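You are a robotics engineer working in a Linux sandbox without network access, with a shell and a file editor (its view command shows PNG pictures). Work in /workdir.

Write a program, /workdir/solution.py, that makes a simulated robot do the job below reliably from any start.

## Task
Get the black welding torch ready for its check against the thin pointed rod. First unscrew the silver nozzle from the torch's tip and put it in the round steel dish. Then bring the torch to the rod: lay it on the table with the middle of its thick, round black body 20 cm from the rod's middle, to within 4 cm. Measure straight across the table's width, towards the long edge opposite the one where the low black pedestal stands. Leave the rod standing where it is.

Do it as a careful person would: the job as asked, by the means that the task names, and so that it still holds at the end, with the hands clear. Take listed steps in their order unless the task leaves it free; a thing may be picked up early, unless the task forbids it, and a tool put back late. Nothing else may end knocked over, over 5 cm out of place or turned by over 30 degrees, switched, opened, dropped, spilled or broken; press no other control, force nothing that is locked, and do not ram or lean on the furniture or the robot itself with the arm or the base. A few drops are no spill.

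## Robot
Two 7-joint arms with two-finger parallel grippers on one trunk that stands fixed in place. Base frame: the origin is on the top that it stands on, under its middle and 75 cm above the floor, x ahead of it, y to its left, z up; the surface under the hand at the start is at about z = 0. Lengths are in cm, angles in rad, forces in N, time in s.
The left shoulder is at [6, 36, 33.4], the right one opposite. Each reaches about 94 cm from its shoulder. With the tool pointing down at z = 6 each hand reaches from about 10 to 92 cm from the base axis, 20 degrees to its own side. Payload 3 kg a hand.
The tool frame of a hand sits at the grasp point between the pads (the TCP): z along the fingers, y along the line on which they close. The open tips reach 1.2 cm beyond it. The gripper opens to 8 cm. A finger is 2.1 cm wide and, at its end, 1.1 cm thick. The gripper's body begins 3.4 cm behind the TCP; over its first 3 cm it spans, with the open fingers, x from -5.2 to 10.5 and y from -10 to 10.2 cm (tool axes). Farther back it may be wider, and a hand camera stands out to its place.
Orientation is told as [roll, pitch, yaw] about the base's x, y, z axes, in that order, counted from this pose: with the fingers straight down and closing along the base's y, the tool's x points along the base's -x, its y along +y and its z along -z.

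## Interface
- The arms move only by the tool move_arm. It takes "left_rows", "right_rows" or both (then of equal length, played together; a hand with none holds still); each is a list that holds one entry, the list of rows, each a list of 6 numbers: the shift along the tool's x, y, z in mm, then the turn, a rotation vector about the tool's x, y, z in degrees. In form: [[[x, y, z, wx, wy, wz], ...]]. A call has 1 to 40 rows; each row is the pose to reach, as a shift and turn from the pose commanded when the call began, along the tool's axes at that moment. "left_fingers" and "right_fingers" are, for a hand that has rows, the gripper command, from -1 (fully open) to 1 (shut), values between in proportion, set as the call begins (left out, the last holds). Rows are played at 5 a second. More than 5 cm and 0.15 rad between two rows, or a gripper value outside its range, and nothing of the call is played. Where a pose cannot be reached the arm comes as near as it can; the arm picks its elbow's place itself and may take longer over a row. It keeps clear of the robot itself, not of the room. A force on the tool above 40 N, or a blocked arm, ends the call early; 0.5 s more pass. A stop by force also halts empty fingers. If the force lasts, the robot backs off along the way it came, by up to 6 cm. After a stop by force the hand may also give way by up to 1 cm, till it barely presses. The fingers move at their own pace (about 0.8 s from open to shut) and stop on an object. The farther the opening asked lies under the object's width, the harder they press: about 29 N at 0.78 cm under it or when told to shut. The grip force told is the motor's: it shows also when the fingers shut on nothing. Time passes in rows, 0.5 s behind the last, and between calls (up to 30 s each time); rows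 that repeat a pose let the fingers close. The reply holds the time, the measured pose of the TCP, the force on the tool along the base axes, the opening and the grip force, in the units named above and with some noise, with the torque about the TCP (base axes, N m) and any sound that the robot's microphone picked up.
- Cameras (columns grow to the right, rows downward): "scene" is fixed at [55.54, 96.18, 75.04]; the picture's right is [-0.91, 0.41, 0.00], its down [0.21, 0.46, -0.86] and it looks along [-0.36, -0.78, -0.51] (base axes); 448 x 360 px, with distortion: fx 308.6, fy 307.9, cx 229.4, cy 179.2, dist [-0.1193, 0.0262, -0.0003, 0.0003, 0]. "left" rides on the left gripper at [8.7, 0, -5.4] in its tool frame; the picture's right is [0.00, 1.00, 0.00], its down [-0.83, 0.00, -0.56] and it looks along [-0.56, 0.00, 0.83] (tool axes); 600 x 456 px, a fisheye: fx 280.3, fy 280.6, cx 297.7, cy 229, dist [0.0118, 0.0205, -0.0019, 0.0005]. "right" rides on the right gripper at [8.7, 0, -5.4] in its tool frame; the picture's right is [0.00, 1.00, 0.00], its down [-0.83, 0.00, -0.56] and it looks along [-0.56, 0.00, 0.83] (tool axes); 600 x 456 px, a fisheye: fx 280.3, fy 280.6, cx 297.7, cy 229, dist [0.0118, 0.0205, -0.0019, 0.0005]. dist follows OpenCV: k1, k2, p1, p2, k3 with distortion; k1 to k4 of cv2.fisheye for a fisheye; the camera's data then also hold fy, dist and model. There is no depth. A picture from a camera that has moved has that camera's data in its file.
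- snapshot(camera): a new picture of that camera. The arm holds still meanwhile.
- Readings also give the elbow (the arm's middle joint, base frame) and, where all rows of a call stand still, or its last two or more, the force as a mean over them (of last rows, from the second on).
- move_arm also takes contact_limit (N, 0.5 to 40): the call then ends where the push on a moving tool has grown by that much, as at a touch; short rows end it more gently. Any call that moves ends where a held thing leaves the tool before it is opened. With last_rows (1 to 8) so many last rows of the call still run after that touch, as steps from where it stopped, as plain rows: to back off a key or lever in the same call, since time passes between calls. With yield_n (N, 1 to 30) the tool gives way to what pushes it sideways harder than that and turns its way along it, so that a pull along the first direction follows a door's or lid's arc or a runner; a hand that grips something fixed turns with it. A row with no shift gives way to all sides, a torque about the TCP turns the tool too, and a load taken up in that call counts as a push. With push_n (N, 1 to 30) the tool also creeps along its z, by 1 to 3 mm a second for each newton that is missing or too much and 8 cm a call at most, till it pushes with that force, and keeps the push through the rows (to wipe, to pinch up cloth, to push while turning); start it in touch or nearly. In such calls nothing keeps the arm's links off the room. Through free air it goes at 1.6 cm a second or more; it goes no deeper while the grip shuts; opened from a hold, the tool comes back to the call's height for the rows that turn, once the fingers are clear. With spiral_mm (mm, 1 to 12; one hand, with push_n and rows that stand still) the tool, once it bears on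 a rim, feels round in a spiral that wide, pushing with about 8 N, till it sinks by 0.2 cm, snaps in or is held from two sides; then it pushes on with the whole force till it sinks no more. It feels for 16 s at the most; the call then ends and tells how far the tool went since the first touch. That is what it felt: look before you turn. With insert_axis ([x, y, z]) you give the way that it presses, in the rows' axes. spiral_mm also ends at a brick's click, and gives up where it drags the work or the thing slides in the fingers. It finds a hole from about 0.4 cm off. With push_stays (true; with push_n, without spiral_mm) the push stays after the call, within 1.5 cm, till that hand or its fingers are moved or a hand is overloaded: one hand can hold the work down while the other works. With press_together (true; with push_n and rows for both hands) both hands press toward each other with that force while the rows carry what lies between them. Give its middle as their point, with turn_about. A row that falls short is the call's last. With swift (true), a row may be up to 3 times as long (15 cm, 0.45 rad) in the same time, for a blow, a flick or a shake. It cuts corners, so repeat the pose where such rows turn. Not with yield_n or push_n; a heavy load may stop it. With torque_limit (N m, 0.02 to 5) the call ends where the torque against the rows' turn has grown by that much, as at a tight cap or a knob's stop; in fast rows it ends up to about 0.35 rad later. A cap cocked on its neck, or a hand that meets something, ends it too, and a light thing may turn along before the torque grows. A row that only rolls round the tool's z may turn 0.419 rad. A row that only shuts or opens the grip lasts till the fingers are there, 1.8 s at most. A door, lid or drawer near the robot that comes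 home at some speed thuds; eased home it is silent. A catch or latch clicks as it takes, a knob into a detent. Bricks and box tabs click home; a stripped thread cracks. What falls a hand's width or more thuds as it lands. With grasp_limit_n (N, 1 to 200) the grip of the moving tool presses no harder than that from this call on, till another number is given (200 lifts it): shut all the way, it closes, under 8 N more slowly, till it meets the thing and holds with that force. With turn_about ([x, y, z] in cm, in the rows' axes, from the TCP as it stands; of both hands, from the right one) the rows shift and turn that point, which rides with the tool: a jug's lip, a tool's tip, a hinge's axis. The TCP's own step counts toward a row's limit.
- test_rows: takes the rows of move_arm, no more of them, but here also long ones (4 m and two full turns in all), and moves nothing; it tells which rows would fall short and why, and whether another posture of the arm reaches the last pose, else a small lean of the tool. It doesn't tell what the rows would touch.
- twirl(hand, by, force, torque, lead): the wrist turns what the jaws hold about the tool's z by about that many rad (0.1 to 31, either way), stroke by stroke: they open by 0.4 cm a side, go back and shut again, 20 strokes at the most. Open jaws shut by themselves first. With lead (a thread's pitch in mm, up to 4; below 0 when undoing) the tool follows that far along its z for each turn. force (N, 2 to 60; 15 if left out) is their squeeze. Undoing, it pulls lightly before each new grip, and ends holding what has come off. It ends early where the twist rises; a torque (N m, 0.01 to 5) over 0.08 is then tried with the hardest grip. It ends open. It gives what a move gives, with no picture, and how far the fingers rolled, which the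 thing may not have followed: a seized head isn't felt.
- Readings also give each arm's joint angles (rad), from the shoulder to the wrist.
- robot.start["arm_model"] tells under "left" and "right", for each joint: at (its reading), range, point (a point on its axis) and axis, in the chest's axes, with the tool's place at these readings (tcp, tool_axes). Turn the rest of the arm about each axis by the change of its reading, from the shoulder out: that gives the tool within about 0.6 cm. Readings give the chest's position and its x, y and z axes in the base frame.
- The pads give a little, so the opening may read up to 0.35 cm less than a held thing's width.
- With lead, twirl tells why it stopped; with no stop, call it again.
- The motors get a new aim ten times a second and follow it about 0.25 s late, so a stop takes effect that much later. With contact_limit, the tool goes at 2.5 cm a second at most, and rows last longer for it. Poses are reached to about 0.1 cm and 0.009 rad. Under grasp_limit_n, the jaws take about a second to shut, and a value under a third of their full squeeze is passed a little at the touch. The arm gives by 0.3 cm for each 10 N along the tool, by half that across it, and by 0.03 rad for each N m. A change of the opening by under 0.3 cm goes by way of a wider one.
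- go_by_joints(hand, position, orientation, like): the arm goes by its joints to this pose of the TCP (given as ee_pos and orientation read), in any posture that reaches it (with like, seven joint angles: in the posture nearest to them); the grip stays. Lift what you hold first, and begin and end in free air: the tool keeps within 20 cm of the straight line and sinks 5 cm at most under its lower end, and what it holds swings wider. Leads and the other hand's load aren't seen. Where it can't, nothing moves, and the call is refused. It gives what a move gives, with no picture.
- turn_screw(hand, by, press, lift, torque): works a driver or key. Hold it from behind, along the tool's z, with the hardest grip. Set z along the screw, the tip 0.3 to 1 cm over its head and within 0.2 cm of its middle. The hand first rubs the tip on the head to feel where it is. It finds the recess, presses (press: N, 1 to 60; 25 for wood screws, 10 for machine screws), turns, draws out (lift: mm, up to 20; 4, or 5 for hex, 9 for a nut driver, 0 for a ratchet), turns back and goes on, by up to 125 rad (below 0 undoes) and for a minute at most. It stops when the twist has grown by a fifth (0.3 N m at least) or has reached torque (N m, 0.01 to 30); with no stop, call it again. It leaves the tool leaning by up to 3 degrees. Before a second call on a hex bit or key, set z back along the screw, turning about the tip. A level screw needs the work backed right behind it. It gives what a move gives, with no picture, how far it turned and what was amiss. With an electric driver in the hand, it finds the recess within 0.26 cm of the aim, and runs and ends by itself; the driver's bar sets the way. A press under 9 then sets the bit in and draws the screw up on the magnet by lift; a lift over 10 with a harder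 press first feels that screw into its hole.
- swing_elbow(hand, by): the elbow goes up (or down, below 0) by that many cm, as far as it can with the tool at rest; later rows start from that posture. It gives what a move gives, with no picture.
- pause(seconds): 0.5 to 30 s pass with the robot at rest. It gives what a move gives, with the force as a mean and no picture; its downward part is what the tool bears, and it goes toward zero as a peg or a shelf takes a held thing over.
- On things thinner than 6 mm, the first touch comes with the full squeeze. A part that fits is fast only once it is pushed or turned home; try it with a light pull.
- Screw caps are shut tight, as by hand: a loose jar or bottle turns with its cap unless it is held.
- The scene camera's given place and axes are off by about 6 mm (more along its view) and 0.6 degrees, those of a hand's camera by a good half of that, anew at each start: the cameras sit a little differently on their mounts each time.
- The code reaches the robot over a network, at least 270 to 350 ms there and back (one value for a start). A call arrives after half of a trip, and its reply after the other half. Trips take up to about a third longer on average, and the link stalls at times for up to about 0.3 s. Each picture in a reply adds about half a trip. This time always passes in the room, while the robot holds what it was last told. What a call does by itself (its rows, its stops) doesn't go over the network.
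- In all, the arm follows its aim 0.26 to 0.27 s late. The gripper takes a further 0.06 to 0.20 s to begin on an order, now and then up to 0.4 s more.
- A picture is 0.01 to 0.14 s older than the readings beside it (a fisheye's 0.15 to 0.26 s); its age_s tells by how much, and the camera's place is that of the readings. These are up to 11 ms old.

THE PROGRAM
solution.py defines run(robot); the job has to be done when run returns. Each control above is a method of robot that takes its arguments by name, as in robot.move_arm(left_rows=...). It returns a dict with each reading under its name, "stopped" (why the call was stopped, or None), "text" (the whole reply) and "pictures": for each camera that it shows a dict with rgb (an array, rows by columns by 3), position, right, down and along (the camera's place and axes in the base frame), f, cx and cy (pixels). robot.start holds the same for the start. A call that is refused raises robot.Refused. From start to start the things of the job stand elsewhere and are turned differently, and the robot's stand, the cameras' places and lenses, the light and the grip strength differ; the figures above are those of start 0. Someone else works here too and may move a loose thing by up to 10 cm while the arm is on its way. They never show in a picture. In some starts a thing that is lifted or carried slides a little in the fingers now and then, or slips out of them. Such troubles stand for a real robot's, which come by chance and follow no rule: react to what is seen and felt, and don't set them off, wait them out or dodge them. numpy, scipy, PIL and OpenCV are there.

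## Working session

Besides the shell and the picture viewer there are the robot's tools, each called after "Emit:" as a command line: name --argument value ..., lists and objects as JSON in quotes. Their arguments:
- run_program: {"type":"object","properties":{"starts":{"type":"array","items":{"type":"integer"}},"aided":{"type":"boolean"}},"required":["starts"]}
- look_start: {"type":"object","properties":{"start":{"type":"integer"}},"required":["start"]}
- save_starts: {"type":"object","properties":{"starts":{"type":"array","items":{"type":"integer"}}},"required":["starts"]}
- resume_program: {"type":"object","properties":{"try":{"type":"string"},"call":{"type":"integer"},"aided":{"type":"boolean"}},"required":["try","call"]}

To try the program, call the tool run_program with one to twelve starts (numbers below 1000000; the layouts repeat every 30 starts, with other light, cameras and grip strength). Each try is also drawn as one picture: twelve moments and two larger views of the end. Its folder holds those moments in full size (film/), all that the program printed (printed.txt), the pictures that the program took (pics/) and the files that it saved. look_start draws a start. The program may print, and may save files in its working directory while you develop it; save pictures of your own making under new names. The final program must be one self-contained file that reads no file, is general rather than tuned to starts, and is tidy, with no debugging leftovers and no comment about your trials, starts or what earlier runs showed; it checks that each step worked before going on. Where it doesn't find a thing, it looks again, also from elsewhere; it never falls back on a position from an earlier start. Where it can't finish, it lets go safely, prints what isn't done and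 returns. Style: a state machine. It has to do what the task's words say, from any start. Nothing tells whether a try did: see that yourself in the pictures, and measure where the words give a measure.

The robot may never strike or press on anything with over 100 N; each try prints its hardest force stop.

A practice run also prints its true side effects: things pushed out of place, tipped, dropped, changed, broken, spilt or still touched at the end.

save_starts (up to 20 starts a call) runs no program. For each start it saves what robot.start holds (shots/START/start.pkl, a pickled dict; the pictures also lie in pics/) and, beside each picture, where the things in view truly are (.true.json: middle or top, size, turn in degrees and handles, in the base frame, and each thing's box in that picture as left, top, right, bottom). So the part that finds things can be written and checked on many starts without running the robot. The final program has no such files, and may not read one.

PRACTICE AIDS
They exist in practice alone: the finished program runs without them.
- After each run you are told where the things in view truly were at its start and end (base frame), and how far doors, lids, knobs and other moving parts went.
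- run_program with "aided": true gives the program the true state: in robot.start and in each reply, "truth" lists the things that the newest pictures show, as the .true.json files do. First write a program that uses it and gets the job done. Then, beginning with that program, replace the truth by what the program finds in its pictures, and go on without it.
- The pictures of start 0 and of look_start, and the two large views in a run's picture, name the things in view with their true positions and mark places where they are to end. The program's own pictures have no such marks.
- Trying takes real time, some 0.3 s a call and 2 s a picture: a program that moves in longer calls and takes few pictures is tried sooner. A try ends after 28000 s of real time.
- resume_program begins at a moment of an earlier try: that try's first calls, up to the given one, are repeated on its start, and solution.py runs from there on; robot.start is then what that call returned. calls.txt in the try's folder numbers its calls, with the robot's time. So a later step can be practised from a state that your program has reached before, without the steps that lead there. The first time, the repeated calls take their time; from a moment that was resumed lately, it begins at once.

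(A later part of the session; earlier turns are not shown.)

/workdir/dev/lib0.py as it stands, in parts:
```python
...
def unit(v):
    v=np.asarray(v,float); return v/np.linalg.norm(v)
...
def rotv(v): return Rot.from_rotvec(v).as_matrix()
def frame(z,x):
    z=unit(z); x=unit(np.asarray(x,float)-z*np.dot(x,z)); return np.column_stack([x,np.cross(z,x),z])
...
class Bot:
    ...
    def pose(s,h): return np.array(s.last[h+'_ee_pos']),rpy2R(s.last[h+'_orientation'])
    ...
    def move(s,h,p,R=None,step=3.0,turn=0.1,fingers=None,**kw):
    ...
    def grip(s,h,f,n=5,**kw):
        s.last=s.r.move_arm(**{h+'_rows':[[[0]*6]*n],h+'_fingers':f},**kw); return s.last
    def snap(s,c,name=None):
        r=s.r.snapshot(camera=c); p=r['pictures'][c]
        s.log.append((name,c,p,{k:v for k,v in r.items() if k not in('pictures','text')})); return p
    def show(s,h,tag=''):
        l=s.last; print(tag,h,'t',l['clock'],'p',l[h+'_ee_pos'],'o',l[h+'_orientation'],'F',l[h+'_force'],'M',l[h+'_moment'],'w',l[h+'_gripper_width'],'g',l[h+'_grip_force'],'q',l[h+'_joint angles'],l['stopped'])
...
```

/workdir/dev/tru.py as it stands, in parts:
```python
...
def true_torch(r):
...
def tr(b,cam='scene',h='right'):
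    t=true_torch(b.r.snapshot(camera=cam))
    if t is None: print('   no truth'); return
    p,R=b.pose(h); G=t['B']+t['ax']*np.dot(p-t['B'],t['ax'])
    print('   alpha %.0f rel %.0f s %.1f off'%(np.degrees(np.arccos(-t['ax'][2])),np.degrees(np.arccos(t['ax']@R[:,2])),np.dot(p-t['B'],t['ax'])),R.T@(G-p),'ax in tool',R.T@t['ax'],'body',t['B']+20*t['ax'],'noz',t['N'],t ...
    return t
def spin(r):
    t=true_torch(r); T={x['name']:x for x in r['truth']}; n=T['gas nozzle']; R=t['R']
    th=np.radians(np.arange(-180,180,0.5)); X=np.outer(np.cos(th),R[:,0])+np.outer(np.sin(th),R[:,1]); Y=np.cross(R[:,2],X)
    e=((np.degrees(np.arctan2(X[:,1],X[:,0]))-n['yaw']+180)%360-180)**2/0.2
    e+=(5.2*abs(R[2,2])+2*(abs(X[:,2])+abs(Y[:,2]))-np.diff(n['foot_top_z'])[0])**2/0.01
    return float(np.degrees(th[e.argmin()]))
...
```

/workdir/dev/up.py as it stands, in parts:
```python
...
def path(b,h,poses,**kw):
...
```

```bash
cd /workdir; grep -n "twirl\|swift\|grasp_limit" dev/e*.py | cut -c1-220; for r in runs/03[0-5]*; do echo == $r; wc -l $r/printed.txt; done; cat dev/e20.py; cat runs/034*/printed.txt | cut -c1-200 | head -30
```

```text
dev/e12.py:16:        b.grip(g,1,8,grasp_limit_n=lim)
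dev/e15.py:6:    b.move(g,t['N']-R[:,2]*8,R,fingers=-0.3); b.move(g,t['N'],Rs,step=1); b.grip(g,-0.3,2,grasp_limit_n=21)
dev/e17.py:7:        b.move(g,N+[0,0,0.5],R,step=1); b.move(g,N,R,step=0.25); b.grip(g,1,5,grasp_limit_n=200)
dev/e17.py:14:        b.grip(g,1,2,grasp_limit_n=7); b.move(g,N+[0,0,0.3],R,step=1); b.grip(g,-0.1,3)
dev/e18.py:25:        r=b.last=robot.twirl(hand=g,by=-6.28,lead=-1.5,force=20); T={x['name']:x for x in robot.snapshot(camera=g)['truth']}
dev/e19.py:5:        b.move(g,G-R[:,2]*2.5,R,fingers=-0.3); b.move(g,G,R,step=1); b.grip(g,1,8,grasp_limit_n=lim); out=[]
dev/e20.py:6:    b.move(g,t['N']-R[:,2]*8,R,fingers=-0.3); b.grip(g,-0.3,1,grasp_limit_n=21)
dev/e21.py:6:    b.move(g,t['N']-R[:,2]*8,R,fingers=-0.3); b.grip(g,-0.3,1,grasp_limit_n=21)
dev/e4.py:25:        r=robot.twirl(hand=g,by=-6.3,lead=-1.5,torque=1.0); b.last=r; print([l for l in r['text'].split('\n') if not l.startswith(('left_','right_','chest'))]); b.show(g,'twirl'); b.show(h); 
== runs/030_start1
4 runs/030_start1/printed.txt
== runs/031_start1
29 runs/031_start1/printed.txt
== runs/031_start2
30 runs/031_start2/printed.txt
== runs/032_start2
16 runs/032_start2/printed.txt
== runs/033_start2
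13 runs/033_start2/printed.txt
== runs/034_start1
10 runs/034_start1/printed.txt
== runs/035_start1
16 runs/035_start1/printed.txt
def run(robot):
    b=Bot(robot); g='left'; h='right'
    b.last=robot.pause(seconds=0.5)
    t=true_torch(robot.snapshot(camera='scene')); n0=t['R'][:,2]
    R=frame(unit(np.array([0,0,-1.])+n0*n0[2]),n0)
    b.move(g,t['N']-R[:,2]*8,R,fingers=-0.3); b.grip(g,-0.3,1,grasp_limit_n=21)
    def look():
        r=robot.snapshot(camera=g); return true_torch(r),spin(r)
    t,s=look()
    for z,ck,pt in [(0,0.06,0),(0,-0.06,0),(0,0,0.14),(0,0.06,0.14),(0,-0.06,0.14),(0,0.15,0),(0,-0.15,0),(-1.23,0.06,0),(-1.23,-0.06,0),(0,0,0)]:
        N=t['N']; n0=t['R'][:,2]; R=rotv(n0*-0.2)@frame(unit(np.array([0,0,-1.])+n0*n0[2]),n0)@rotv([0,-pt,0])@rotv([0,0,ck]); off=np.array([0,0,z]); out=[]
        b.move(g,N-R@off,R,step=1); b.grip(g,1,6); R1=b.pose(g)[1]; a=R1.T@n0
        for k in range(10):
            l=b.last=robot.move_arm(left_rows=[[[0,0,0,*(a*1.8*j)] for j in (1,2)]],turn_about=list(map(float,off))); p,R2=b.pose(g)
            M=np.array(l['left_moment'])+np.cross((p-N)/100,l['left_force']); out.append(int(-100*(M@n0)))
        b.grip(g,-0.3,4); t,s=look()
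        print('z',z,'ck',ck,'pt',pt,'T',*out,'w',l['left_gripper_width'],'M',R2.T@M,'F',R2.T@l['left_force'],'spin',round(s),R2.T@(t['N']-p))
        if s>20: break
z 0 ck 0.06 pt 0 T 3 12 8 19 35 35 32 31 35 34 w 1.93 M [-0.36 -0.26 -0.48] F [ 1.7   0.33 -1.5 ] spin 2 [ 0.06 -0.08 -0.04]
z 0 ck -0.06 pt 0 T 5 7 7 3 26 35 8 2 5 0 w 1.98 M [-0.    0.01  0.35] F [-1.66  0.14 -0.77] spin 0 [-0.03  0.1   0.11]
z 0 ck 0 pt 0.14 T 11 8 11 11 9 0 14 6 14 9 w 1.89 M [-0.08  0.05  0.09] F [ 2.05 -1.34  0.79] spin 0 [-0.1  -0.06  0.06]
z 0 ck 0.06 pt 0.14 T 8 4 8 9 1 0 -1 12 7 1 w 1.94 M [-0.06 -0.05 -0.35] F [ 1.15  1.51 -0.9 ] spin 0 [0.15 0.03 0.1 ]
z 0 ck -0.06 pt 0.14 T 5 9 2 8 2 3 7 6 8 2 w 1.94 M [0.02 0.05 0.33] F [-2.99 -0.17 -1.08] spin 0 [-0.04  0.02  0.12]
z 0 ck 0.15 pt 0 T 6 6 9 8 30 42 35 37 36 36 w 2.15 M [-0.42 -0.36 -0.39] F [ 0.57  0.76 -2.81] spin 3 [ 0.02 -0.08 -0.03]
z 0 ck -0.15 pt 0 T 1 3 5 7 21 39 39 39 39 40 w 2.16 M [-0.46  0.39  0.39] F [-0.24 -1.73 -0.71] spin 3 [-0.04 -0.03 -0.01]
z -1.23 ck 0.06 pt 0 T 1 8 3 12 7 19 15 25 16 27 w 1.97 M [-0.28 -0.19 -0.33] F [ 2.79 -0.86  0.13] spin 6 [ 0.03 -0.04 -1.19]
z -1.23 ck -0.06 pt 0 T 0 3 7 12 5 28 35 32 36 30 w 1.95 M [-0.31  0.14  0.35] F [-0.24 -1.87  0.55] spin 6 [-0.02  0.04 -1.19]
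z 0 ck 0 pt 0 T 8 8 5 8 -6 40 36 36 32 31 w 1.88 M [-0.32 -0.04 -0.07] F [ 1.45 -0.95 -0.56] spin 7 [-0.01 -0.01  0.07]
```

```bash
cd /workdir; cat runs/035*/printed.txt | cut -c1-200; cat dev/e4.py | tail -16 | cut -c1-260; for r in $(grep -l twirl runs/*/solution.py); do d=$(dirname $r); echo == $d; cut -c1-330 $d/printed.txt | head -14; done
```

```text
4.2 T 6 w 2.05 18.7 [-0.08 -0.1  -0.43] [ 0.11  0.03 -0.07] spin 0 [52.4, -24.1, 8.6] -20.0 72 -20.0 72 [11.0, 14.5]
8.0 T 7 w 2.06 18.4 [-0.1  -0.13 -0.41] [ 0.12  0.04 -0.02] spin 0 [52.4, -24.1, 8.6] -20.0 72 -20.0 72 [11.0, 14.5]
11.5 T 36 w 2.05 18.8 [-0.41 -0.38 -0.34] [ 0.09 -0.05  0.01] spin 2 [52.4, -24.1, 8.6] -20.0 72 -19.0 72 [11.0, 14.6]
11.5 T 35 w 2.05 18.9 [-0.4  -0.37 -0.35] [ 0.08 -0.05 -0.  ] spin 2 [52.4, -24.1, 8.6] -20.0 72 -19.0 72 [11.0, 14.5]
11.5 T 38 w 2.05 19.2 [-0.43 -0.36 -0.36] [ 0.08 -0.05 -0.  ] spin 2 [52.4, -24.1, 8.6] -20.0 72 -19.0 72 [11.0, 14.5]
11.5 T 39 w 2.05 18.1 [-0.45 -0.36 -0.39] [ 0.08 -0.05 -0.  ] spin 2 [52.4, -24.1, 8.6] -20.0 72 -19.0 72 [11.0, 14.5]
11.5 T 36 w 2.05 18.6 [-0.4  -0.34 -0.31] [ 0.08 -0.05 -0.  ] spin 2 [52.4, -24.1, 8.6] -20.0 72 -19.0 72 [11.0, 14.5]
11.5 T 35 w 2.05 18.2 [-0.4  -0.34 -0.33] [ 0.08 -0.05 -0.  ] spin 2 [52.4, -24.1, 8.6] -20.0 72 -19.0 72 [11.0, 14.5]
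11.5 T 35 w 2.05 18.6 [-0.39 -0.36 -0.33] [ 0.08 -0.05 -0.  ] spin 2 [52.4, -24.1, 8.6] -20.0 72 -19.0 72 [11.0, 14.5]
8.3 T -4 w 2.06 18.3 [ 0.05  0.07 -0.45] [ 0.01 -0.01 -0.02] spin 2 [52.4, -24.1, 8.5] -20.0 72 -19.0 72 [10.9, 14.4]
5.0 T -23 w 2.06 18.9 [ 0.27  0.26 -0.5 ] [ 0.08 -0.05  0.02] spin 2 [52.4, -24.1, 8.5] -20.0 72 -19.0 72 [10.9, 14.4]
0.4 T -4 w 2.05 18.5 [ 0.04  0.01 -0.5 ] [ 0.1   0.03 -0.1 ] spin 0 [52.4, -24.1, 8.6] -20.0 72 -20.0 72 [11.0, 14.5]
-3.8 T -11 w 2.05 18.9 [ 0.12  0.11 -0.41] [ 0.1  -0.03 -0.13] spin 0 [52.4, -24.2, 8.6] -20.0 72 -20.0 72 [11.1, 14.6]
-6.3 T -4 w 2.06 18.7 [ 0.06  0.11 -0.46] [ 0.11  0.04 -0.14] spin 0 [52.4, -24.2, 8.6] -20.0 72 -20.0 72 [11.1, 14.6]
-6.3 T -7 w 2.06 18.0 [ 0.08  0.1  -0.46] [ 0.11  0.03 -0.14] spin 0 [52.4, -24.2, 8.6] -20.0 72 -20.0 72 [11.1, 14.6]
-6.3 T -2 w 2.06 18.7 [ 0.04  0.06 -0.43] [ 0.11  0.03 -0.13] spin 0 [52.4, -24.2, 8.6] -20.0 72 -20.0 72 [11.1, 14.6]
    def nut(alpha):
        a=np.radians(alpha); hgt=max(7.4*np.cos(a)+4.9,13.9*np.cos(a)+4.4*np.sin(a)); return hgt
    C0=B+ax*20
    for al in (85,70,60):
        a=np.radians(al); P=C0+hx*4.9*np.radians(101-al)-hx*7.4*np.sin(a); P[2]=nut(al)
        b.move(h,P,RR(al-76),step=1,turn=0.05); b.last=robot.pause(seconds=0.6); b.show(h,'arc %d'%al); t=tr(b)
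    n=t['R'][:,2]; g='left'
    Rl=frame(-n,[0,0,1]); Gn=t['N']+n*0.3
    print(robot.test_rows(left_rows=[b.rows(g,Gn,Rl,n=3)])['text'])
    b.move(g,Gn+n*10,Rl); b.show(g); b.snap(g)
    b.move(g,Gn+n*4,Rl); b.snap(g)
    b.move(g,Gn,Rl,step=1,contact_limit=5); b.show(g); b.snap(g); tr(b)
    for k in range(3):
        r=robot.twirl(hand=g,by=-6.3,lead=-1.5,torque=1.0); b.last=r; print([l for l in r['text'].split('\n') if not l.startswith(('left_','right_','chest'))]); b.show(g,'twirl'); b.show(h); 
        T={x['name']:x for x in robot.snapshot(camera=g)['truth']}; print(T['welding torch'],T['gas nozzle'])
        if b.last['left_gripper_width']<2.1: break
== runs/007_start1
every row is in reach
 right t 5.1 p [47.76, -20.65, 12.72] o [-0.002, 0.438, 1.925] F [0.7, 0.3, 0.2] M [0.01, 0.0, -0.02] w 6.42 g 0.1 q [0.244, 0.134, 0.201, 2.506, -0.771, 0.696, -0.834] None
shut right t 13.0 p [49.19, -24.7, 3.68] o [0.007, 0.435, 1.929] F [0.0, 2.7, 0.5] M [-0.05, 0.03, 0.01] w 3.62 g 28.2 q [0.223, 0.393, 0.08, 2.44, -1.052, 0.541, -0.653] None
   alpha 101 rel 76 s 12.7 off [0.   0.27 0.02] ax in tool [ 0.97 -0.02  0.24] body [ 51.61 -31.48   5.06] noz [46.6 -6.   1. ] [ 0.3   0.95 -0.03] c0.00
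arc 85 right t 17.6 p [49.59, -25.91, 5.34] o [0.002, 0.155, 1.929] F [-0.9, 3.2, -6.3] M [0.0, 0.08, 0.01] w 3.62 g 27.9 q [-0.037, 0.333, 0.215, 2.515, -0.705, 0.349, -1.091] None
   alpha 86 rel 77 s 12.7 off [-0.01  0.33  0.07] ax in tool [ 0.97 -0.02  0.22] body [ 52.02 -32.83   4.74] noz [46.9 -7.2  7.5] [0.3  0.94 0.17] c0.00
arc 70 right t 21.8 p [50.3, -27.57, 9.18] o [-0.005, -0.107, 1.929] F [1.0, -1.5, -8.7] M [0.04, 0.02, 0.08] w 3.66 g 27.9 q [-0.471, 0.258, 0.597, 2.548, -0.101, 0.4, -1.723] None
   alpha 67 rel 73 s 12.7 off [ 0.01  0.26 -0.  ] ax in tool [ 0.96 -0.02  0.3 ] body [ 52.58 -33.92   6.28] noz [ 48.3 -10.5  17.4] [0.34 0.84 0.42] c0.00
arc 60 right t 25.5 p [50.78, -28.74, 10.79] o [-0.001, -0.276, 1.922] F [1.5, -1.0, -9.1] M [0.0, -0.02, 0.05] w 3.66 g 27.8 q [-0.672, 0.26, 0.749, 2.506, 0.18, 0.527, -2.014] None
   alpha 56 rel 72 s 12.6 off [-0.    0.29  0.02] ax in tool [ 0.95 -0.02  0.31] body [ 52.76 -34.54   6.68] noz [ 49.5 -13.3  21.8] [0.38 0.76 0.53] c0.00
every row is in reach
 left t 30.3 p [53.37, -5.43, 27.2] o [0.004, 1.009, 1.112] F [-0.3, -0.1, 0.0] M [0.01, 0.0, -0.04] w 8.03 g 0.1 q [0.243, 0.361, 0.269, 1.909, 1.051, 1.15, 1.007] None
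 left t 35.2 p [49.63, -13.07, 22.02] o [0.005, 1.009, 1.115] F [0.3, 0.9, -1.2] M [-0.03, 0.0, -0.01] w 8.03 g 0.0 q [0.351, 0.475, 0.335, 1.894, 1.126, 0.965, 0.983] None
   alpha 56 rel 72 s 12.6 off [-0.    0.29  0.03] ax in tool [ 0.95 -0.02  0.3 ] body [ 52.76 -34.54   6.68] noz [ 49.5 -13.3  21.8] [0.38 0.76 0.53] c0.00
== runs/008_start1
 left t 38.9 p [49.64, -13.06, 22.0] o [0.007, 1.008, 1.114] F [-1.8, 0.8, 0.0] M [0.01, 0.08, 0.01] w 1.9 g 28.1 q [0.349, 0.476, 0.333, 1.89, 1.122, 0.969, 0.983] None
     [53.5, -26.2, 12.2] -19.0 59 [49.7, -12.9, 21.1] -19.0 59 d 16.45
3 Mz 0.18 [-1.1, 0.1, 0.0] 1.9 28.0 [1.5, -2.6, -7.1] [-0.05, 0.16, 0.0]
     [53.4, -26.2, 12.2] -19.0 60 [49.6, -12.9, 21.0] -19.0 60 d 16.39
6 Mz 0.24 [-0.8, 0.2, 0.3] 1.9 27.6 [3.3, -0.5, -8.3] [-0.09, 0.2, 0.07]
     [53.5, -26.2, 12.2] -19.0 60 [49.7, -12.9, 21.1] -19.0 60 d 16.45
10 Mz 0.18 [-0.5, -2.4, -0.1] 1.9 28.2 [1.7, 1.1, -8.3] [-0.11, 0.15, 0.09]
     [53.4, -26.1, 12.2] -19.0 60 [49.6, -12.8, 21.0] -19.0 60 d 16.39
20 Mz 0.13 [1.2, -3.7, 0.8] 1.84 27.9 [-0.8, 3.9, -8.4] [-0.12, 0.07, 0.13]
     [53.3, -26.0, 12.1] -19.0 60 [49.4, -12.7, 20.9] -19.0 60 d 16.42
STOP stopped in row 7 (left hand): the held thing left the tool; the commanded pose is now the measured one
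40 Mz 0.01 [0.1, -0.3, -1.3] 0.04 22.1 [-0.4, 3.6, -4.4] [0.09, 0.07, 0.05]
     [53.2, -25.8, 11.7] -18.0 62 [48.9, -12.3, 19.8] -18.0 62 d 16.32
short left 0.1 0.052
== runs/009_start1
0 [53.4, -26.1, 12.2] -19.0 59 noz -19.0 59 in tool [-0.96  0.25  0.4 ] d 16.42 w 8.03 [0.4, -0.5, 0.3] R [50.8, -28.73, 10.51] [0.1, 0.6, -9.2] [0.19, 0.05, 0.11] 3.65
5s [53.4, -26.1, 12.2] -19.0 59 noz -19.0 59 in tool [-0.96  0.25  0.4 ] d 16.42 w 8.03 [0.0, -0.7, 0.3] R [50.8, -28.73, 10.51] [0.7, 0.3, -8.1] [0.14, 0.05, 0.07] 3.65
['clock: 63.9', 'fingers rolled: -0.541', 'strokes: 2', 'stopped: it turns too hard, or the strokes slip, at about 0.35 N m'] it turns too hard, or the strokes slip, at about 0.35 N m
tw [53.3, -26.0, 12.0] -17.0 61 noz -16.0 61 in tool [-1.6  -0.42  0.98] d 16.39 w 3.01 [0.3, 1.0, -0.7] R [50.81, -28.74, 10.41] [1.0, -1.5, -11.4] [0.15, 0.17, -0.03] 3.61
['clock: 67.0', 'fingers rolled: 0.0', 'strokes: 0', 'stopped: the jaws are shut, and hold nothing'] the jaws are shut, and hold nothing
tw [53.2, -25.9, 11.9] -16.0 61 noz -15.0 61 in tool [-2.   -0.17  1.08] d 16.47 w 0.0 [0.7, -0.5, 1.3] R [50.75, -28.61, 10.37] [-1.1, 3.1, -10.9] [0.15, 0.06, 0.16] 3.61
== runs/010_start1
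0 [53.4, -26.1, 12.2] -19.0 59 noz -19.0 59 in tool [-0.96  0.25  0.4 ] d 16.42 w 8.03 [0.4, -0.5, 0.3] R [50.8, -28.73, 10.51] [0.1, 0.6, -9.2] [0.19, 0.05, 0.11] 3.65
   alpha 58 rel 74 s 12.7 off [-0.03  0.25  0.11] ax in tool [ 0.96 -0.01  0.27] body [ 52.78 -34.53   6.59] noz [ 49.5 -12.8  21. ] [0.38 0.77 0.52] c0.00
c [53.4, -26.1, 12.2] -19.0 59 noz -19.0 59 in tool [-0.1  -0.03  0.32] d 16.42 w 8.03 [0.3, 0.2, 0.2] R [50.8, -28.73, 10.51] [0.6, 0.8, -9.0] [0.19, 0.04, 0.12] 3.65
['clock: 53.0', 'fingers rolled: -1.501', 'strokes: 2'] None
tw [53.4, -26.1, 12.2] -19.0 59 noz -19.0 59 in tool [ 0.03 -0.    0.34] d 16.42 w 2.98 [0.2, 0.1, -0.4] R [50.79, -28.71, 10.51] [0.7, 0.4, -7.8] [0.09, 0.01, 0.1] 3.65
['clock: 75.3', 'fingers rolled: -1.501', 'strokes: 2'] None
tw [53.4, -26.1, 12.2] -19.0 60 noz -19.0 60 in tool [ 0.02 -0.14  0.28] d 16.39 w 3.0 [-0.1, -0.2, 0.5] R [50.78, -28.71, 10.52] [-0.7, 0.4, -7.2] [0.08, 0.08, 0.04] 3.65
['clock: 90.3', 'fingers rolled: -1.501', 'strokes: 2'] None
tw [53.4, -26.1, 12.2] -19.0 60 noz -19.0 60 in tool [-0.02 -0.03  0.33] d 16.42 w 3.13 [-0.4, -0.6, -0.1] R [50.78, -28.7, 10.53] [-0.1, 1.6, -6.9] [0.05, 0.07, 0.05] 3.65
['clock: 124.9', 'fingers rolled: -5.498', 'strokes: 3'] None
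tw [53.3, -26.0, 12.0] -18.0 60 noz -18.0 60 in tool [-0.08  0.43  0.51] d 16.47 w 3.13 [-0.4, 0.3, -0.3] R [50.68, -28.63, 10.44] [-0.7, 3.1, -2.3] [-0.08, 0.01, -0.01] 3.63
['clock: 168.6', 'fingers rolled: -4.765', 'strokes: 3', 'stopped: the grip shut on nothing'] the grip shut on nothing
tw [52.9, -25.8, 11.9] -15.0 61 noz -15.0 61 in tool [2.06 0.23 1.24] d 16.40 w 0.0 [1.5, 0.9, -1.1] R [50.57, -28.57, 10.33] [-3.0, 2.5, -1.0] [0.11, 0.01, 0.12] 3.62
== runs/030_start1
> -1; z 0 v 7.5 T 39 > 2; z 0 v 7.5 T 6 > 3; z 0 v 7.5 T 31 > 3; z 0 v 7.5 T 10 > 4; z -1.2 v 7.5 T 0 > 4; z -1.2 v 7.5 T 22 > 7; z -1.2 v 7.5 T 12 > 6; z -1.2 v 7.5 T 6 > 6; z -1.2 v 7.5 T 7 > 7; z -1.2 v 7.5 T 0 short left 0.96 0.375
short left 7.64 0.239

 7.0 ['clock: 124.0', 'fingers rolled: 0.0', 'strokes: 0', 'stopped: the jaws are shut, and hold nothing'] 0.0 16.444147895224003 -15.0 [0.24 1.42 7.81]
[-0.04 -0.41 -0.  ] 0.0 None [-0.13 -0.01 -0.05] 0.0 None [ 0.72  0.53 -0.42] 0.0 None [-0.68  0.56 -0.32] 0.0 None [-0.21 -0.42 -0.13] 0.0 None [-0.08 -0.25  0.47] 0.0 None [ 0.01 -0.12  0.21] 0.0 None 
```

```bash
cd /workdir; head -32 runs/037_start2/calls.txt | tr '\n' ';'; echo; tail -3 runs/037_start2/calls.txt; head -3 runs/038_start2/calls.txt; tail -2 runs/038_start2/calls.txt
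```

```text
1 4.7 s move_arm;2 7.7 s move_arm;3 10.4 s move_arm;4 13.7 s move_arm;5 13.9 s snapshot;6 17.4 s move_arm;7 17.8 s snapshot;8 21.0 s move_arm;9 21.4 s snapshot;10 24.1 s move_arm;11 24.4 s snapshot;12 27.7 s go_by_joints;13 28.1 s snapshot;14 28.6 s snapshot;15 29.1 s snapshot;16 30.7 s pause;17 31.7 s move_arm;18 33.1 s pause;19 34.2 s move_arm;20 35.5 s pause;21 35.9 s snapshot;22 36.5 s snapshot;23 38.3 s move_arm;24 40.4 s move_arm;25 42.5 s move_arm;26 44.8 s move_arm;27 46.3 s move_arm;28 46.7 s snapshot;29 48.6 s move_arm;30 49.0 s snapshot;31 50.6 s move_arm;32 51.0 s snapshot;
71 103.1 s move_arm
72 103.5 s snapshot
73 106.8 s move_arm
1 4.7 s move_arm
2 7.7 s move_arm
3 10.4 s move_arm
127 205.8 s move_arm
128 206.2 s snapshot
```

```bash
cd /workdir; cat > dev/e25.py <<'EOF'
Z=np.array([0,0,1.])
def run(robot):
    b=Bot(robot); g='left'; h='right'
    b.last=robot.pause(seconds=0.5)
    def look():
        r=robot.snapshot(camera=g); return true_torch(r),spin(r)
    def RR(psi): return rotv(n*np.radians(psi))@frame(unit(-Z+n*n[2]),n)@rotv([0,0,CK])
    t,s=look()
    for k in range(NS):
        N=t['N']; n=t['R'][:,2]; off=np.array([0,0,ZO])
        b.move(g,N-RR(-100)@off,RR(-100),turn=0.14,fingers=0); b.grip(g,1,4); p1,R1=b.pose(g); a=R1.T@n
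        m=int(np.ceil(60/STEP)); kw=dict(swift=True) if STEP>8.5 else {}
        l=b.last=robot.move_arm(left_rows=[[[0,0,0,*(a*60*j/m)] for j in range(1,m+1)]],turn_about=list(map(float,off)),**kw); p,R2=b.pose(g)
        M=np.array(l['left_moment'])+np.cross((p-N)/100,l['left_force']); t2,s=look()
        print(k,'%.0f'%np.degrees(Rot.from_matrix(R2@R1.T).as_rotvec()@n),'T %d'%(-100*(M@n)),'w',l['left_gripper_width'],'F',R2.T@l['left_force'],'c',R2.T@(t2['N']-p),'ax',R2.T@t2['R'][:,2],'spin',round(s),l['stopped'] or '')
        b.grip(g,0,2); t,s=look()
        if abs(s)>45: break
EOF
mk(){ (cat dev/lib0.py dev/tru.py; echo "CK=$1; STEP=$2; ZO=$3; NS=$4"; cat dev/e25.py) > solution.py; }; mk 0 20 0 8
```

```text
(no output)
```

Emit:
resume_program --try "runs/037_start2" --call 25 --aided true

```text
start 2: the program ran to its end; ended at 79 s after 26 calls; force stops 0; side effects: torch is still touched; picture: runs/039_start2/film.png
truly, at the start (base frame, cm): welding torch middle [51.9, -26.4, 3.9], turned -19.0 degrees; gas nozzle middle [47.4, -10.9, 1.1], turned -19.0 degrees; steel parts dish middle [49.1, 41.7, 2.1], turned 82.0 degrees; welding table top top [30.0, 10.0, 0.0], turned -90.0 degrees; contact tip middle [51.6, 41.4, 1.7], turned 172.0 degrees; contact tip middle [49.9, 41.6, 1.7], turned 177.0 degrees; contact tip middle [48.2, 41.8, 1.7], turned -178.0 degrees; contact tip middle [46.5, 42.0, 1.7], turned -173.0 degrees
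truly, at the end (base frame, cm): welding torch middle [53.2, -23.6, 15.0], turned -14.0 degrees; gas nozzle middle [54.6, -25.3, 31.3], turned 81.0 degrees; steel parts dish middle [49.1, 41.7, 2.1], turned 82.0 degrees; welding table top top [30.0, 10.0, 0.0], turned -90.0 degrees; thin pointed rod middle [33.1, -3.0, 6.9], turned -78.0 degrees
0 60 T 4 w 1.93 F [ 0.71  0.27 -1.71] c [0.13 0.04 0.37] ax [ 1.   -0.01  0.01] spin 1 
1 60 T 1 w 1.88 F [ 0.64  0.18 -1.06] c [0.11 0.09 0.25] ax [ 1.   -0.   -0.01] spin 2 
2 60 T 0 w 1.87 F [ 1.26 -1.16 -0.92] c [ 0.02 -0.02 -0.04] ax [ 1.   -0.01 -0.01] spin 41 
3 60 T -4 w 1.88 F [ 0.8  -1.18 -0.23] c [-0.01  0.08  0.02] ax [ 1.    0.01 -0.  ] spin 102
```

```bash
cd /workdir; tail -1 runs/039_start2/calls.txt; cat > dev/e26.py <<'EOF'
Z=np.array([0,0,1.])
def run(robot):
    b=Bot(robot); g='left'; h='right'
    b.last=robot.pause(seconds=0.5)
    def RR(psi): return rotv(n*np.radians(psi))@frame(unit(-Z+n*n[2]),n)
    t=true_torch(robot.snapshot(camera=g)); N=t['N']; n=t['R'][:,2]
    for k in range(30):
        b.move(g,N,RR(-100),turn=0.14,fingers=0); b.grip(g,1,4); p1,R1=b.pose(g); a=R1.T@n
        l=b.last=robot.move_arm(left_rows=[[[0,0,0,*(a*60*j/8)] for j in range(1,9)]]); p,R2=b.pose(g)
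        M=np.array(l['left_moment'])+np.cross((p-N)/100,l['left_force'])
        l2=b.last=robot.move_arm(left_rows=[[[*(a*4),0,0,0]]*4]); p2=b.pose(g)[0]
        r=robot.snapshot(camera=g); T={x['name']:x for x in r['truth']}; z=T['gas nozzle']; tt=T['welding torch']
        df=(R2.T@l2['left_force'])[0]-(R2.T@l['left_force'])[0]
        print(k,'T %d'%(-100*(M@n)),'w',l['left_gripper_width'],R2.T@l['left_force'],'dF %.1f'%df,'dp %.2f'%((p2-p)@n),R2.T@(z['centre']-p),'spin',round(spin(r)),z['yaw'],z['tilt'],'d %.2f'%((np.array(z['centre'])-tt['centre'])@n),tt['yaw'],tt['tilt'])
        if (np.array(z['centre'])-tt['centre'])@n>15.5: print('off'); break
        if abs(df)<1.0:
            l3=b.last=robot.move_arm(left_rows=[[[*(a*10),0,0,0]]*4]); print('more',R2.T@l3['left_force'])
            if (R2.T@l3['left_force'])[0]>-3: break
            b.last=robot.move_arm(left_rows=[[[*(a*-10),0,0,0]]*2])
        b.last=robot.move_arm(left_rows=[[[*(a*-4),0,0,0]]]); b.grip(g,0,2); N=np.array(T['gas nozzle']['centre'])
EOF
cat dev/lib0.py dev/tru.py dev/e26.py > solution.py
```

```text
51 78.9 s snapshot
```

Emit:
resume_program --try "runs/039_start2" --call 51 --aided true

```text
start 2: the program ran to its end; ended at 464 s after 212 calls; force stops 0; side effects: torch is still touched; picture: runs/040_start2/film.png
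truly, at the start (base frame, cm): welding torch middle [51.9, -26.4, 3.9], turned -19.0 degrees; gas nozzle middle [47.4, -10.9, 1.1], turned -19.0 degrees; steel parts dish middle [49.1, 41.7, 2.1], turned 82.0 degrees; welding table top top [30.0, 10.0, 0.0], turned -90.0 degrees; contact tip middle [51.6, 41.4, 1.7], turned 172.0 degrees; contact tip middle [49.9, 41.6, 1.7], turned 177.0 degrees; contact tip middle [48.2, 41.8, 1.7], turned -178.0 degrees; contact tip middle [46.5, 42.0, 1.7], turned -173.0 degrees
truly, at the end (base frame, cm): welding torch middle [53.2, -23.6, 14.8], turned -18.0 degrees; gas nozzle middle [55.0, -24.2, 31.3], turned -59.0 degrees; steel parts dish middle [49.1, 41.7, 2.1], turned 82.0 degrees; welding table top top [30.0, 10.0, 0.0], turned -90.0 degrees; thin pointed rod middle [33.1, -3.0, 6.9], turned -78.0 degrees
 spin 3 -11.0 42 d 13.20 -15.0 42
6 T 1 w 1.86 [ 0.38 -1.56 -0.56] dF -6.0 dp 0.11 [ 0.01  0.1  -0.09] spin 3 -11.0 42 d 13.18 -15.0 42
7 T 3 w 1.87 [-0.77 -0.78 -1.72] dF -5.3 dp 0.11 [-0.05  0.   -0.1 ] spin 3 -11.0 42 d 13.18 -15.0 42
8 T 4 w 1.87 [ 1.03 -2.16 -0.74] dF -7.7 dp 0.15 [ 0.04  0.04 -0.08] spin 3 -11.0 42 d 13.15 -15.0 42
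9 T 6 w 1.91 [-0.81 -0.78 -1.96] dF -5.8 dp 0.09 [-0.03  0.    0.11] spin 2 -12.0 42 d 13.22 -15.0 42
10 T 0 w 1.87 [-0.76 -0.84 -0.81] dF -4.8 dp 0.18 [ 0.19  0.05 -0.12] spin 2 -12.0 42 d 13.24 -15.0 42
11 T 0 w 1.87 [ 0.99 -1.33 -0.68] dF -9.1 dp 0.18 [-0.03  0.02 -0.1 ] spin 3 -11.0 42 d 13.15 -15.0 42
12 T 5 w 1.89 [ 1.15 -2.54 -0.91] dF -6.6 dp 0.13 [ 0.02 -0.01  0.14] spin 2 -12.0 42 d 13.23 -15.0 42
13 T 4 w 1.87 [ 0.96 -2.56  0.17] dF -9.0 dp 0.15 [0.05 0.1  0.02] spin 3 -12.0 42 d 13.23 -16.0 42
14 T 8 w 1.89 [-1.55 -0.08 -1.7 ] dF -4.9 dp 0.07 [0.02 0.07 0.11] spin 3 -12.0 42 d 13.29 -16.0 42
15 T 7 w 1.85 [ 0.24 -0.7   0.51] dF -8.2 dp 0.15 [-0.11  0.13 -0.1 ] spin 3 -12.0 42 d 13.18 -16.0 42
16 T 4 w 1.9 [-0.74  0.45 -1.43] dF -5.0 dp 0.13 [0.01 0.03 0.17] spin 3 -12.0 42 d 13.17 -16.0 42
17 T 4 w 1.92 [-0.71  0.97 -0.17] dF -5.4 dp 0.11 [ 0.04  0.08 -0.09] spin 3 -12.0 42 d 13.17 -16.0 42
18 T 11 w 1.87 [-1.16  0.12 -0.96] dF -4.6 dp 0.11 [0.06 0.02 0.14] spin 22 13.0 42 d 13.23 -16.0 42
19 T 0 w 1.87 [ 0.96 -1.54  0.99] dF -9.3 dp 0.18 [ 0.    0.14 -0.18] spin 80 66.0 42 d 13.21 -16.0 42
20 T 3 w 1.87 [ 0.64 -1.13 -0.06] dF -8.4 dp 0.19 [ 0.06 -0.08 -0.16] spin 142 117.0 41 d 13.16 -17.0 41
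21 T 0 w 1.9 [-1.54 -1.32  1.14] dF -4.5 dp 0.15 [ 0.17  0.03 -0.02] spin -159 -170.0 41 d 13.29 -17.0 41
22 T -4 w 1.88 [ 0.66 -0.25  0.71] dF -7.1 dp 0.18 [ 0.02  0.04 -0.05] spin -98 -114.0 41 d 13.13 -17.0 41
23 T 1 w 1.89 [ 0.18 -0.21  0.46] dF -6.7 dp 0.12 [0.01 0.01 0.06] spin -36 -61.0 41 d 13.19 -17.0 41
24 T 0 w 1.87 [ 1.73 -0.88  0.93] dF -8.3 dp 0.18 [ 0.14  0.01 -0.03] spin 24 14.0 41 d 13.13 -17.0 41
25 T -1 w 1.9 [ 1.15 -0.89  0.11] dF -7.7 dp 0.14 [ 0.1  -0.06  0.15] spin 84 67.0 41 d 13.25 -18.0 41
26 T 3 w 1.9 [ 1.14  0.77 -0.24] dF -7.9 dp 0.10 [0.04 0.03 0.08] spin 148 121.0 42 d 13.39 -18.0 42
27 T 0 w 1.86 [-1.12 -0.66 -1.95] dF -4.6 dp 0.12 [0.07 0.07 0.16] spin -152 -162.0 42 d 13.54 -18.0 42
28 T 0 w 1.91 [ 2.77  2.86 -0.02] dF -7.7 dp 0.11 [ 0.01 -0.   -0.  ] spin -92 -110.0 42 d 13.45 -18.0 42
29 T -2 w 1.91 [0.99 1.05 1.1 ] dF -7.4 dp 0.12 [ 0.01 -0.01  0.1 ] spin -32 -59.0 42 d 13.49 -18.0 42
```

```bash
cd /workdir; cat > dev/e27.py <<'EOF'
Z=np.array([0,0,1.])
def run(robot):
    b=Bot(robot); g='left'; h='right'
    b.last=robot.pause(seconds=0.5)
    def RR(psi): return rotv(n*np.radians(psi))@frame(unit(-Z+n*n[2]),n)@rotv([0,0,CK*(tot<45)])
    t=true_torch(robot.snapshot(camera=g)); N=t['N']; n=t['R'][:,2]; tot=0; s0=0
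    for k in range(NS):
        b.move(g,N,RR(-100),turn=0.14,fingers=0); b.grip(g,1,4); p1,R1=b.pose(g); a=R1.T@n
        m=8 if tot>45 else int(np.ceil(60/STEP))
        l=b.last=robot.move_arm(left_rows=[[[0,0,0,*(a*60*j/m)] for j in range(1,m+1)]],swift=m<8); p,R2=b.pose(g)
        M=np.array(l['left_moment'])+np.cross((p-N)/100,l['left_force']); df=0
        if tot>500:
            l2=b.last=robot.move_arm(left_rows=[[[*(a*4),0,0,0]]*3]); df=(R2.T@l2['left_force'])[0]-(R2.T@l['left_force'])[0]
            if abs(df)<2.0:
                l3=b.last=robot.move_arm(left_rows=[[[*(a*10),0,0,0]]*4]); print('more',R2.T@l3['left_force'],l3['stopped'],l3['text'][-200:])
                if (R2.T@l3['left_force'])[0]>-3: break
                b.last=robot.move_arm(left_rows=[[[*(a*-10),0,0,0]]*2])
            b.last=robot.move_arm(left_rows=[[[*(a*-4),0,0,0]]])
        b.grip(g,0,2)
        r=robot.snapshot(camera=g); T={x['name']:x for x in r['truth']}; z=T['gas nozzle']; tt=T['welding torch']; s=spin(r); tot+=(s-s0+90)%360-90; s0=s
        N=np.array(z['centre'])
        print('%d:%d z%.1f'%(k,tot,(R2.T@(N-p))[2]),end=' ' if tot<500 else ' dF %.1f d %.2f\n'%(df,(N-tt['centre'])@n))
    b.snap(g); b.show(g)
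EOF
mk(){ (cat dev/lib0.py dev/tru.py; echo "CK=$1; STEP=$2; NS=$3"; cat dev/e27.py) > solution.py; }; mk 0.12 20 70
```

```text
(no output)
```

Emit:
resume_program --try "runs/037_start2" --call 25 --aided true

```text
start 2: the program ran to its end; ended at 267 s after 126 calls; force stops 0; side effects: torch is still touched; torch/cap is still touched; picture: runs/041_start2/film.png
truly, at the start (base frame, cm): welding torch middle [51.9, -26.4, 3.9], turned -19.0 degrees; gas nozzle middle [47.4, -10.9, 1.1], turned -19.0 degrees; steel parts dish middle [49.1, 41.7, 2.1], turned 82.0 degrees; welding table top top [30.0, 10.0, 0.0], turned -90.0 degrees; contact tip middle [51.6, 41.4, 1.7], turned 172.0 degrees; contact tip middle [49.9, 41.6, 1.7], turned 177.0 degrees; contact tip middle [48.2, 41.8, 1.7], turned -178.0 degrees; contact tip middle [46.5, 42.0, 1.7], turned -173.0 degrees
truly, at the end (base frame, cm): welding torch middle [53.7, -23.8, 14.8], turned -17.0 degrees; gas nozzle middle [57.0, -25.3, 31.8], turned 95.0 degrees; steel parts dish middle [49.1, 41.7, 2.1], turned 82.0 degrees; welding table top top [30.0, 10.0, 0.0], turned -90.0 degrees; thin pointed rod middle [33.1, -3.0, 6.9], turned -78.0 degrees
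0:1 z0.2 1:5 z0.1 2:62 z0.0 3:123 z-0.1 4:185 z-0.0 5:248 z0.0 6:306 z0.0 7:367 z-0.0 8:429 z0.1 9:491 z-0.0 10:551 z-0.0 dF 0.0 d 13.66
11:613 z0.1 dF -7.1 d 13.74
12:678 z-0.0 dF -4.9 d 13.71
13:740 z0.2 dF -2.7 d 13.79
14:803 z0.1 dF -2.7 d 13.90
15:865 z0.1 dF -3.4 d 13.79
16:937 z0.1 dF -5.0 d 13.88
17:1003 z-0.2 dF -2.4 d 13.85
short left 0.6 0.015
18:1076 z-0.0 dF -4.5 d 13.91
short left 0.74 0.01
19:1154 z-0.2 dF -2.2 d 13.94
short left 0.79 0.012
more [-2.7   4.95 -2.94] None 4]
right_elbow: [21.91, -50.85, 57.51]
left joints allow a turn about the tool's z of: [6.283, 0.0]
chest position: [-0.0, -0.01, 33.41]
chest axes: [[1.0, 0.0, 0.0], [0.0, 1.0, 0.0], [0.0, 0.0, 1.0]]
 left t 266.4 p [56.59, -24.89, 31.62] o [0.69, 0.842, 2.689] F [-6.1, 0.8, 1.6] M [-0.03, 0.13, 0.03] w 1.9 g 21.4 q [0.548, 0.565, 0.447, 1.614, 1.274, 0.178, 2.002] None
```

```bash
cd /workdir; cat > dev/e28.py <<'EOF'
def run(robot):
    b=Bot(robot); g='left'; h='right'
    b.last=robot.pause(seconds=0.5)
    def RR(psi,ck): return rotv(n*np.radians(psi))@frame(unit(-Z+n*n[2]),n)@rotv([0,0,ck])
    t=true_torch(robot.snapshot(camera=g)); N=t['N']; n=t['R'][:,2]; tot=0; s0=0
    for k in range(12):
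        b.move(g,N,RR(-100,CK),turn=0.14,fingers=0); b.grip(g,1,4); p1,R1=b.pose(g); a=R1.T@n
        m=int(np.ceil(60/STEP))
        l=b.last=robot.move_arm(left_rows=[[[0,0,0,*(a*60*j/m)] for j in range(1,m+1)]],swift=m<8); p,R2=b.pose(g)
        b.grip(g,0,2)
        r=robot.snapshot(camera=g); T={x['name']:x for x in r['truth']}; z=T['gas nozzle']; s=spin(r); tot+=(s-s0+90)%360-90; s0=s
        N=np.array(z['centre']); print('%d:%d z%.1f'%(k,tot,(R2.T@(N-p))[2]),end=' ')
        if tot>50: break
    for lim in (0.04,0.06,0.08):
        b.move(g,N,RR(-100,0),turn=0.14,fingers=0); b.grip(g,1,4); p1,R1=b.pose(g); a=R1.T@n
        l=b.last=robot.move_arm(left_rows=[[[0,0,0,*(a*60*j/12)] for j in range(1,13)]],torque_limit=lim); print(lim,l['stopped']); b.grip(g,0,2)
    b.move(g,N,RR(-70,0)); p,R=b.pose(g); b.move(g,p-R[:,2]*12,R,fingers=-1)
    b.last=robot.go_by_joints(hand=g,position=[55,15,35],orientation=[0,0.6,1.1],like=[0.35,0.475,0.335,1.89,1.13,0.97,0.98])
    t=tr(b); p,R=b.pose(h); C=t['B']+20*t['ax']; hx=unit(-R[:,2]*[1,1,0]); al0=np.degrees(np.arccos(-t['ax'][2]))
    def P(al,u):
        Q=rotv(Z*np.radians(25*u))@rotv(np.cross(Z,hx)*np.radians(al0-al)); a=np.radians(al)
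        c=C+np.array([1,-10,0])*u; c[2]=max(4.9,6.5*np.cos(a)+4.4*np.sin(a))-0.2+1.2*(al<25)
        return c+Q@(p-C),Q@R
    path(b,h,[P(al0,0),P(al0,1)]); path(b,h,[P(24,1),P(40,1),P(55,1)]); b.show(h); t=tr(b); n=t['R'][:,2]
    Rl=frame(-n,Z); Gn=t['N']+n*0.5
    b.move(g,Gn+n*10,Rl); b.snap(g); b.move(g,Gn,Rl,step=1); b.show(g)
    for k in range(8):
        r=b.last=robot.twirl(hand=g,by=-6.28,lead=-2,force=12); print([l for l in r['text'].split('\n') if not l.startswith(('left_','right_','chest'))],r['left_gripper_width'],r['left_force'])
        T={x['name']:x for x in robot.snapshot(camera=g)['truth']}; p,R=b.pose(g); N=np.array(T['gas nozzle']['centre']); print(R.T@(N-p),'d %.2f'%((N-T['welding torch']['centre'])@n),T['gas nozzle']['yaw'])
        if r['stopped']: break
    b.snap('scene')
EOF
mk(){ (cat dev/lib0.py dev/tru.py dev/up.py; echo "CK=$1; STEP=$2"; cat dev/e28.py) > solution.py; }; mk -0.15 20
```

```text
(no output)
```

Emit:
resume_program --try "runs/037_start2" --call 25 --aided true

```text
start 2: the program ran to its end; ended at 210 s after 39 calls; force stops 0; side effects: torch is still touched; torch/cap is still touched; picture: runs/042_start2/film.png
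truly, at the start (base frame, cm): welding torch middle [51.9, -26.4, 3.9], turned -19.0 degrees; gas nozzle middle [47.4, -10.9, 1.1], turned -19.0 degrees; steel parts dish middle [49.1, 41.7, 2.1], turned 82.0 degrees; welding table top top [30.0, 10.0, 0.0], turned -90.0 degrees; contact tip middle [51.6, 41.4, 1.7], turned 172.0 degrees; contact tip middle [49.9, 41.6, 1.7], turned 177.0 degrees; contact tip middle [48.2, 41.8, 1.7], turned -178.0 degrees; contact tip middle [46.5, 42.0, 1.7], turned -173.0 degrees
truly, at the end (base frame, cm): welding torch middle [52.7, -24.5, 15.4], turned -14.0 degrees; gas nozzle middle [52.2, -15.6, 29.9], turned -12.0 degrees; steel parts dish middle [49.1, 41.7, 2.1], turned 82.0 degrees; welding table top top [30.0, 10.0, 0.0], turned -90.0 degrees; thin pointed rod middle [33.1, -3.0, 6.9], turned -78.0 degrees
0:17 z-0.0 1:65 z-0.1 0.04 stopped in row 2 (left hand): the torque grew by the amount asked; the commanded pose is now the measured one
0.06 None
0.08 None
   alpha 3 rel 69 s 12.5 off [-0.03  0.17  0.06] ax in tool [0.93 0.03 0.36] body [ 49.63 -21.96   5.78] noz [ 54.7 -24.9  31.4] [ 0.63 -0.24  0.74] c0.01
 right t 100.6 p [49.6, -25.78, 13.46] o [0.007, -0.424, 1.847] F [-10.5, 17.1, 30.5] M [1.58, 0.86, 0.0] w 3.62 g 20.4 q [-0.752, 0.187, 0.873, 2.51, 0.469, 0.641, -2.128] None
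   alpha 31 rel 55 s 12.5 off [-0.09  0.26  0.12] ax in tool [0.82 0.01 0.57] body [ 50.26 -29.47   7.01] noz [ 51.8 -15.8  29.4] [0.54 0.48 0.69] c0.00
 left t 107.3 p [52.21, -15.62, 29.76] o [-0.005, 0.805, 0.723] F [0.3, -1.0, 0.5] M [0.0, 0.0, -0.01] w 7.99 g 0.2 q [0.387, 0.602, 0.346, 1.436, 0.621, 1.328, 1.199] None
['clock: 176.0', 'fingers rolled: -6.283', 'strokes: 7'] 3.13 [-0.2, -0.3, -0.7]
[0.12 0.02 0.65] d 13.55 170.0
['clock: 208.7', 'fingers rolled: -3.142', 'strokes: 4', 'stopped: it has come off its thread and is still held'] 1.95 [-0.6, 0.0, -1.2]
[ 0.09 -0.03  0.73] d 14.06 -12.0
```

```bash
cd /workdir; cat > dev/e29.py <<'EOF'
def run(robot):
    b=Bot(robot); g='left'; h='right'
    b.last=robot.pause(seconds=0.5)
    def RR(psi,ck): return rotv(n*np.radians(psi))@frame(unit(-Z+n*n[2]),n)@rotv([0,0,ck])
    t=true_torch(robot.snapshot(camera=g)); N=t['N']; n=t['R'][:,2]; tot=0; s0=0
    for k in range(30):
        b.move(g,N,RR(-105,CK*(tot<45)),turn=0.14,fingers=0); b.grip(g,1,4); p1,R1=b.pose(g); a=R1.T@n
        m=int(np.ceil(60/STEP)) if tot<45 else 8
        l=b.last=robot.move_arm(left_rows=[[[0,0,0,*(a*60*j/m)] for j in range(1,m+1)]],swift=m<8); p,R2=b.pose(g)
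        if tot>560:
            l2=b.last=robot.move_arm(left_rows=[[[*(a*j*2),0,0,0] for j in range(1,16)]],contact_limit=4); dp=(b.pose(g)[0]-p)@n
            print('pull dp %.2f'%dp,R2.T@l['left_force'],R2.T@l2['left_force'],R2.T@l2['left_moment'],l2['stopped'] and l2['stopped'][:70])
            if dp>2: break
            b.move(g,p,R2)
        b.grip(g,0,2)
        r=robot.snapshot(camera=g); T={x['name']:x for x in r['truth']}; z=T['gas nozzle']; tt=T['welding torch']; s=spin(r); tot+=(s-s0+90)%360-90; s0=s
        N=np.array(z['centre']); print('%d:%d z%.1f d%.2f'%(k,tot,(R2.T@(N-p))[2],(N-tt['centre'])@n),end=' ')
        if tot>1000: break
    b.snap(g); l2=b.last=robot.move_arm(left_rows=[[[*(a*j*4),0,0,0] for j in range(1,11)]],contact_limit=8); b.show(g); b.snap(g)
EOF
mk(){ (cat dev/lib0.py dev/tru.py dev/up.py; echo "CK=$1; STEP=$2"; cat dev/e29.py) > solution.py; }; mk -0.15 20
```

```text
(no output)
```

Emit:
resume_program --try "runs/037_start2" --call 25 --aided true

```text
start 2: the program ran to its end; ended at 163 s after 66 calls; force stops 0; side effects: torch is still touched; torch/cap is still touched; picture: runs/043_start2/film.png
truly, at the start (base frame, cm): welding torch middle [51.9, -26.4, 3.9], turned -19.0 degrees; gas nozzle middle [47.4, -10.9, 1.1], turned -19.0 degrees; steel parts dish middle [49.1, 41.7, 2.1], turned 82.0 degrees; welding table top top [30.0, 10.0, 0.0], turned -90.0 degrees; contact tip middle [51.6, 41.4, 1.7], turned 172.0 degrees; contact tip middle [49.9, 41.6, 1.7], turned 177.0 degrees; contact tip middle [48.2, 41.8, 1.7], turned -178.0 degrees; contact tip middle [46.5, 42.0, 1.7], turned -173.0 degrees
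truly, at the end (base frame, cm): welding torch middle [53.2, -23.6, 14.9], turned -17.0 degrees; gas nozzle middle [58.8, -26.8, 36.7], turned -11.0 degrees; steel parts dish middle [49.1, 41.7, 2.1], turned 82.0 degrees; welding table top top [30.0, 10.0, 0.0], turned -90.0 degrees; thin pointed rod middle [33.1, -3.0, 6.9], turned -78.0 degrees
0:60 z0.0 d13.41 1:120 z-0.1 d13.41 2:180 z0.0 d13.47 3:244 z0.1 d13.47 4:302 z0.0 d13.58 5:363 z0.0 d13.55 6:426 z-0.0 d13.61 7:482 z0.1 d13.58 8:543 z0.0 d13.61 9:606 z0.0 d13.68 pull dp 0.04 [ 0.85  1.22 -0.39] [ 1.39  0.68 -0.09] [-0.05  0.08 -0.34] stopped in row 3 (left hand): the force on the tool changed by as much
10:664 z0.1 d13.65 pull dp 3.00 [ 0.5  -0.4  -0.67] [ 0.27 -0.43 -0.  ] [ 0.02 -0.01 -0.  ] None
 left t 162.7 p [58.76, -26.87, 36.61] o [0.777, 0.847, 2.682] F [0.0, -0.2, 0.3] M [-0.01, -0.02, 0.02] w 1.92 g 21.1 q [1.124, 0.588, -0.37, 1.452, 1.539, 0.592, 2.077] None
```

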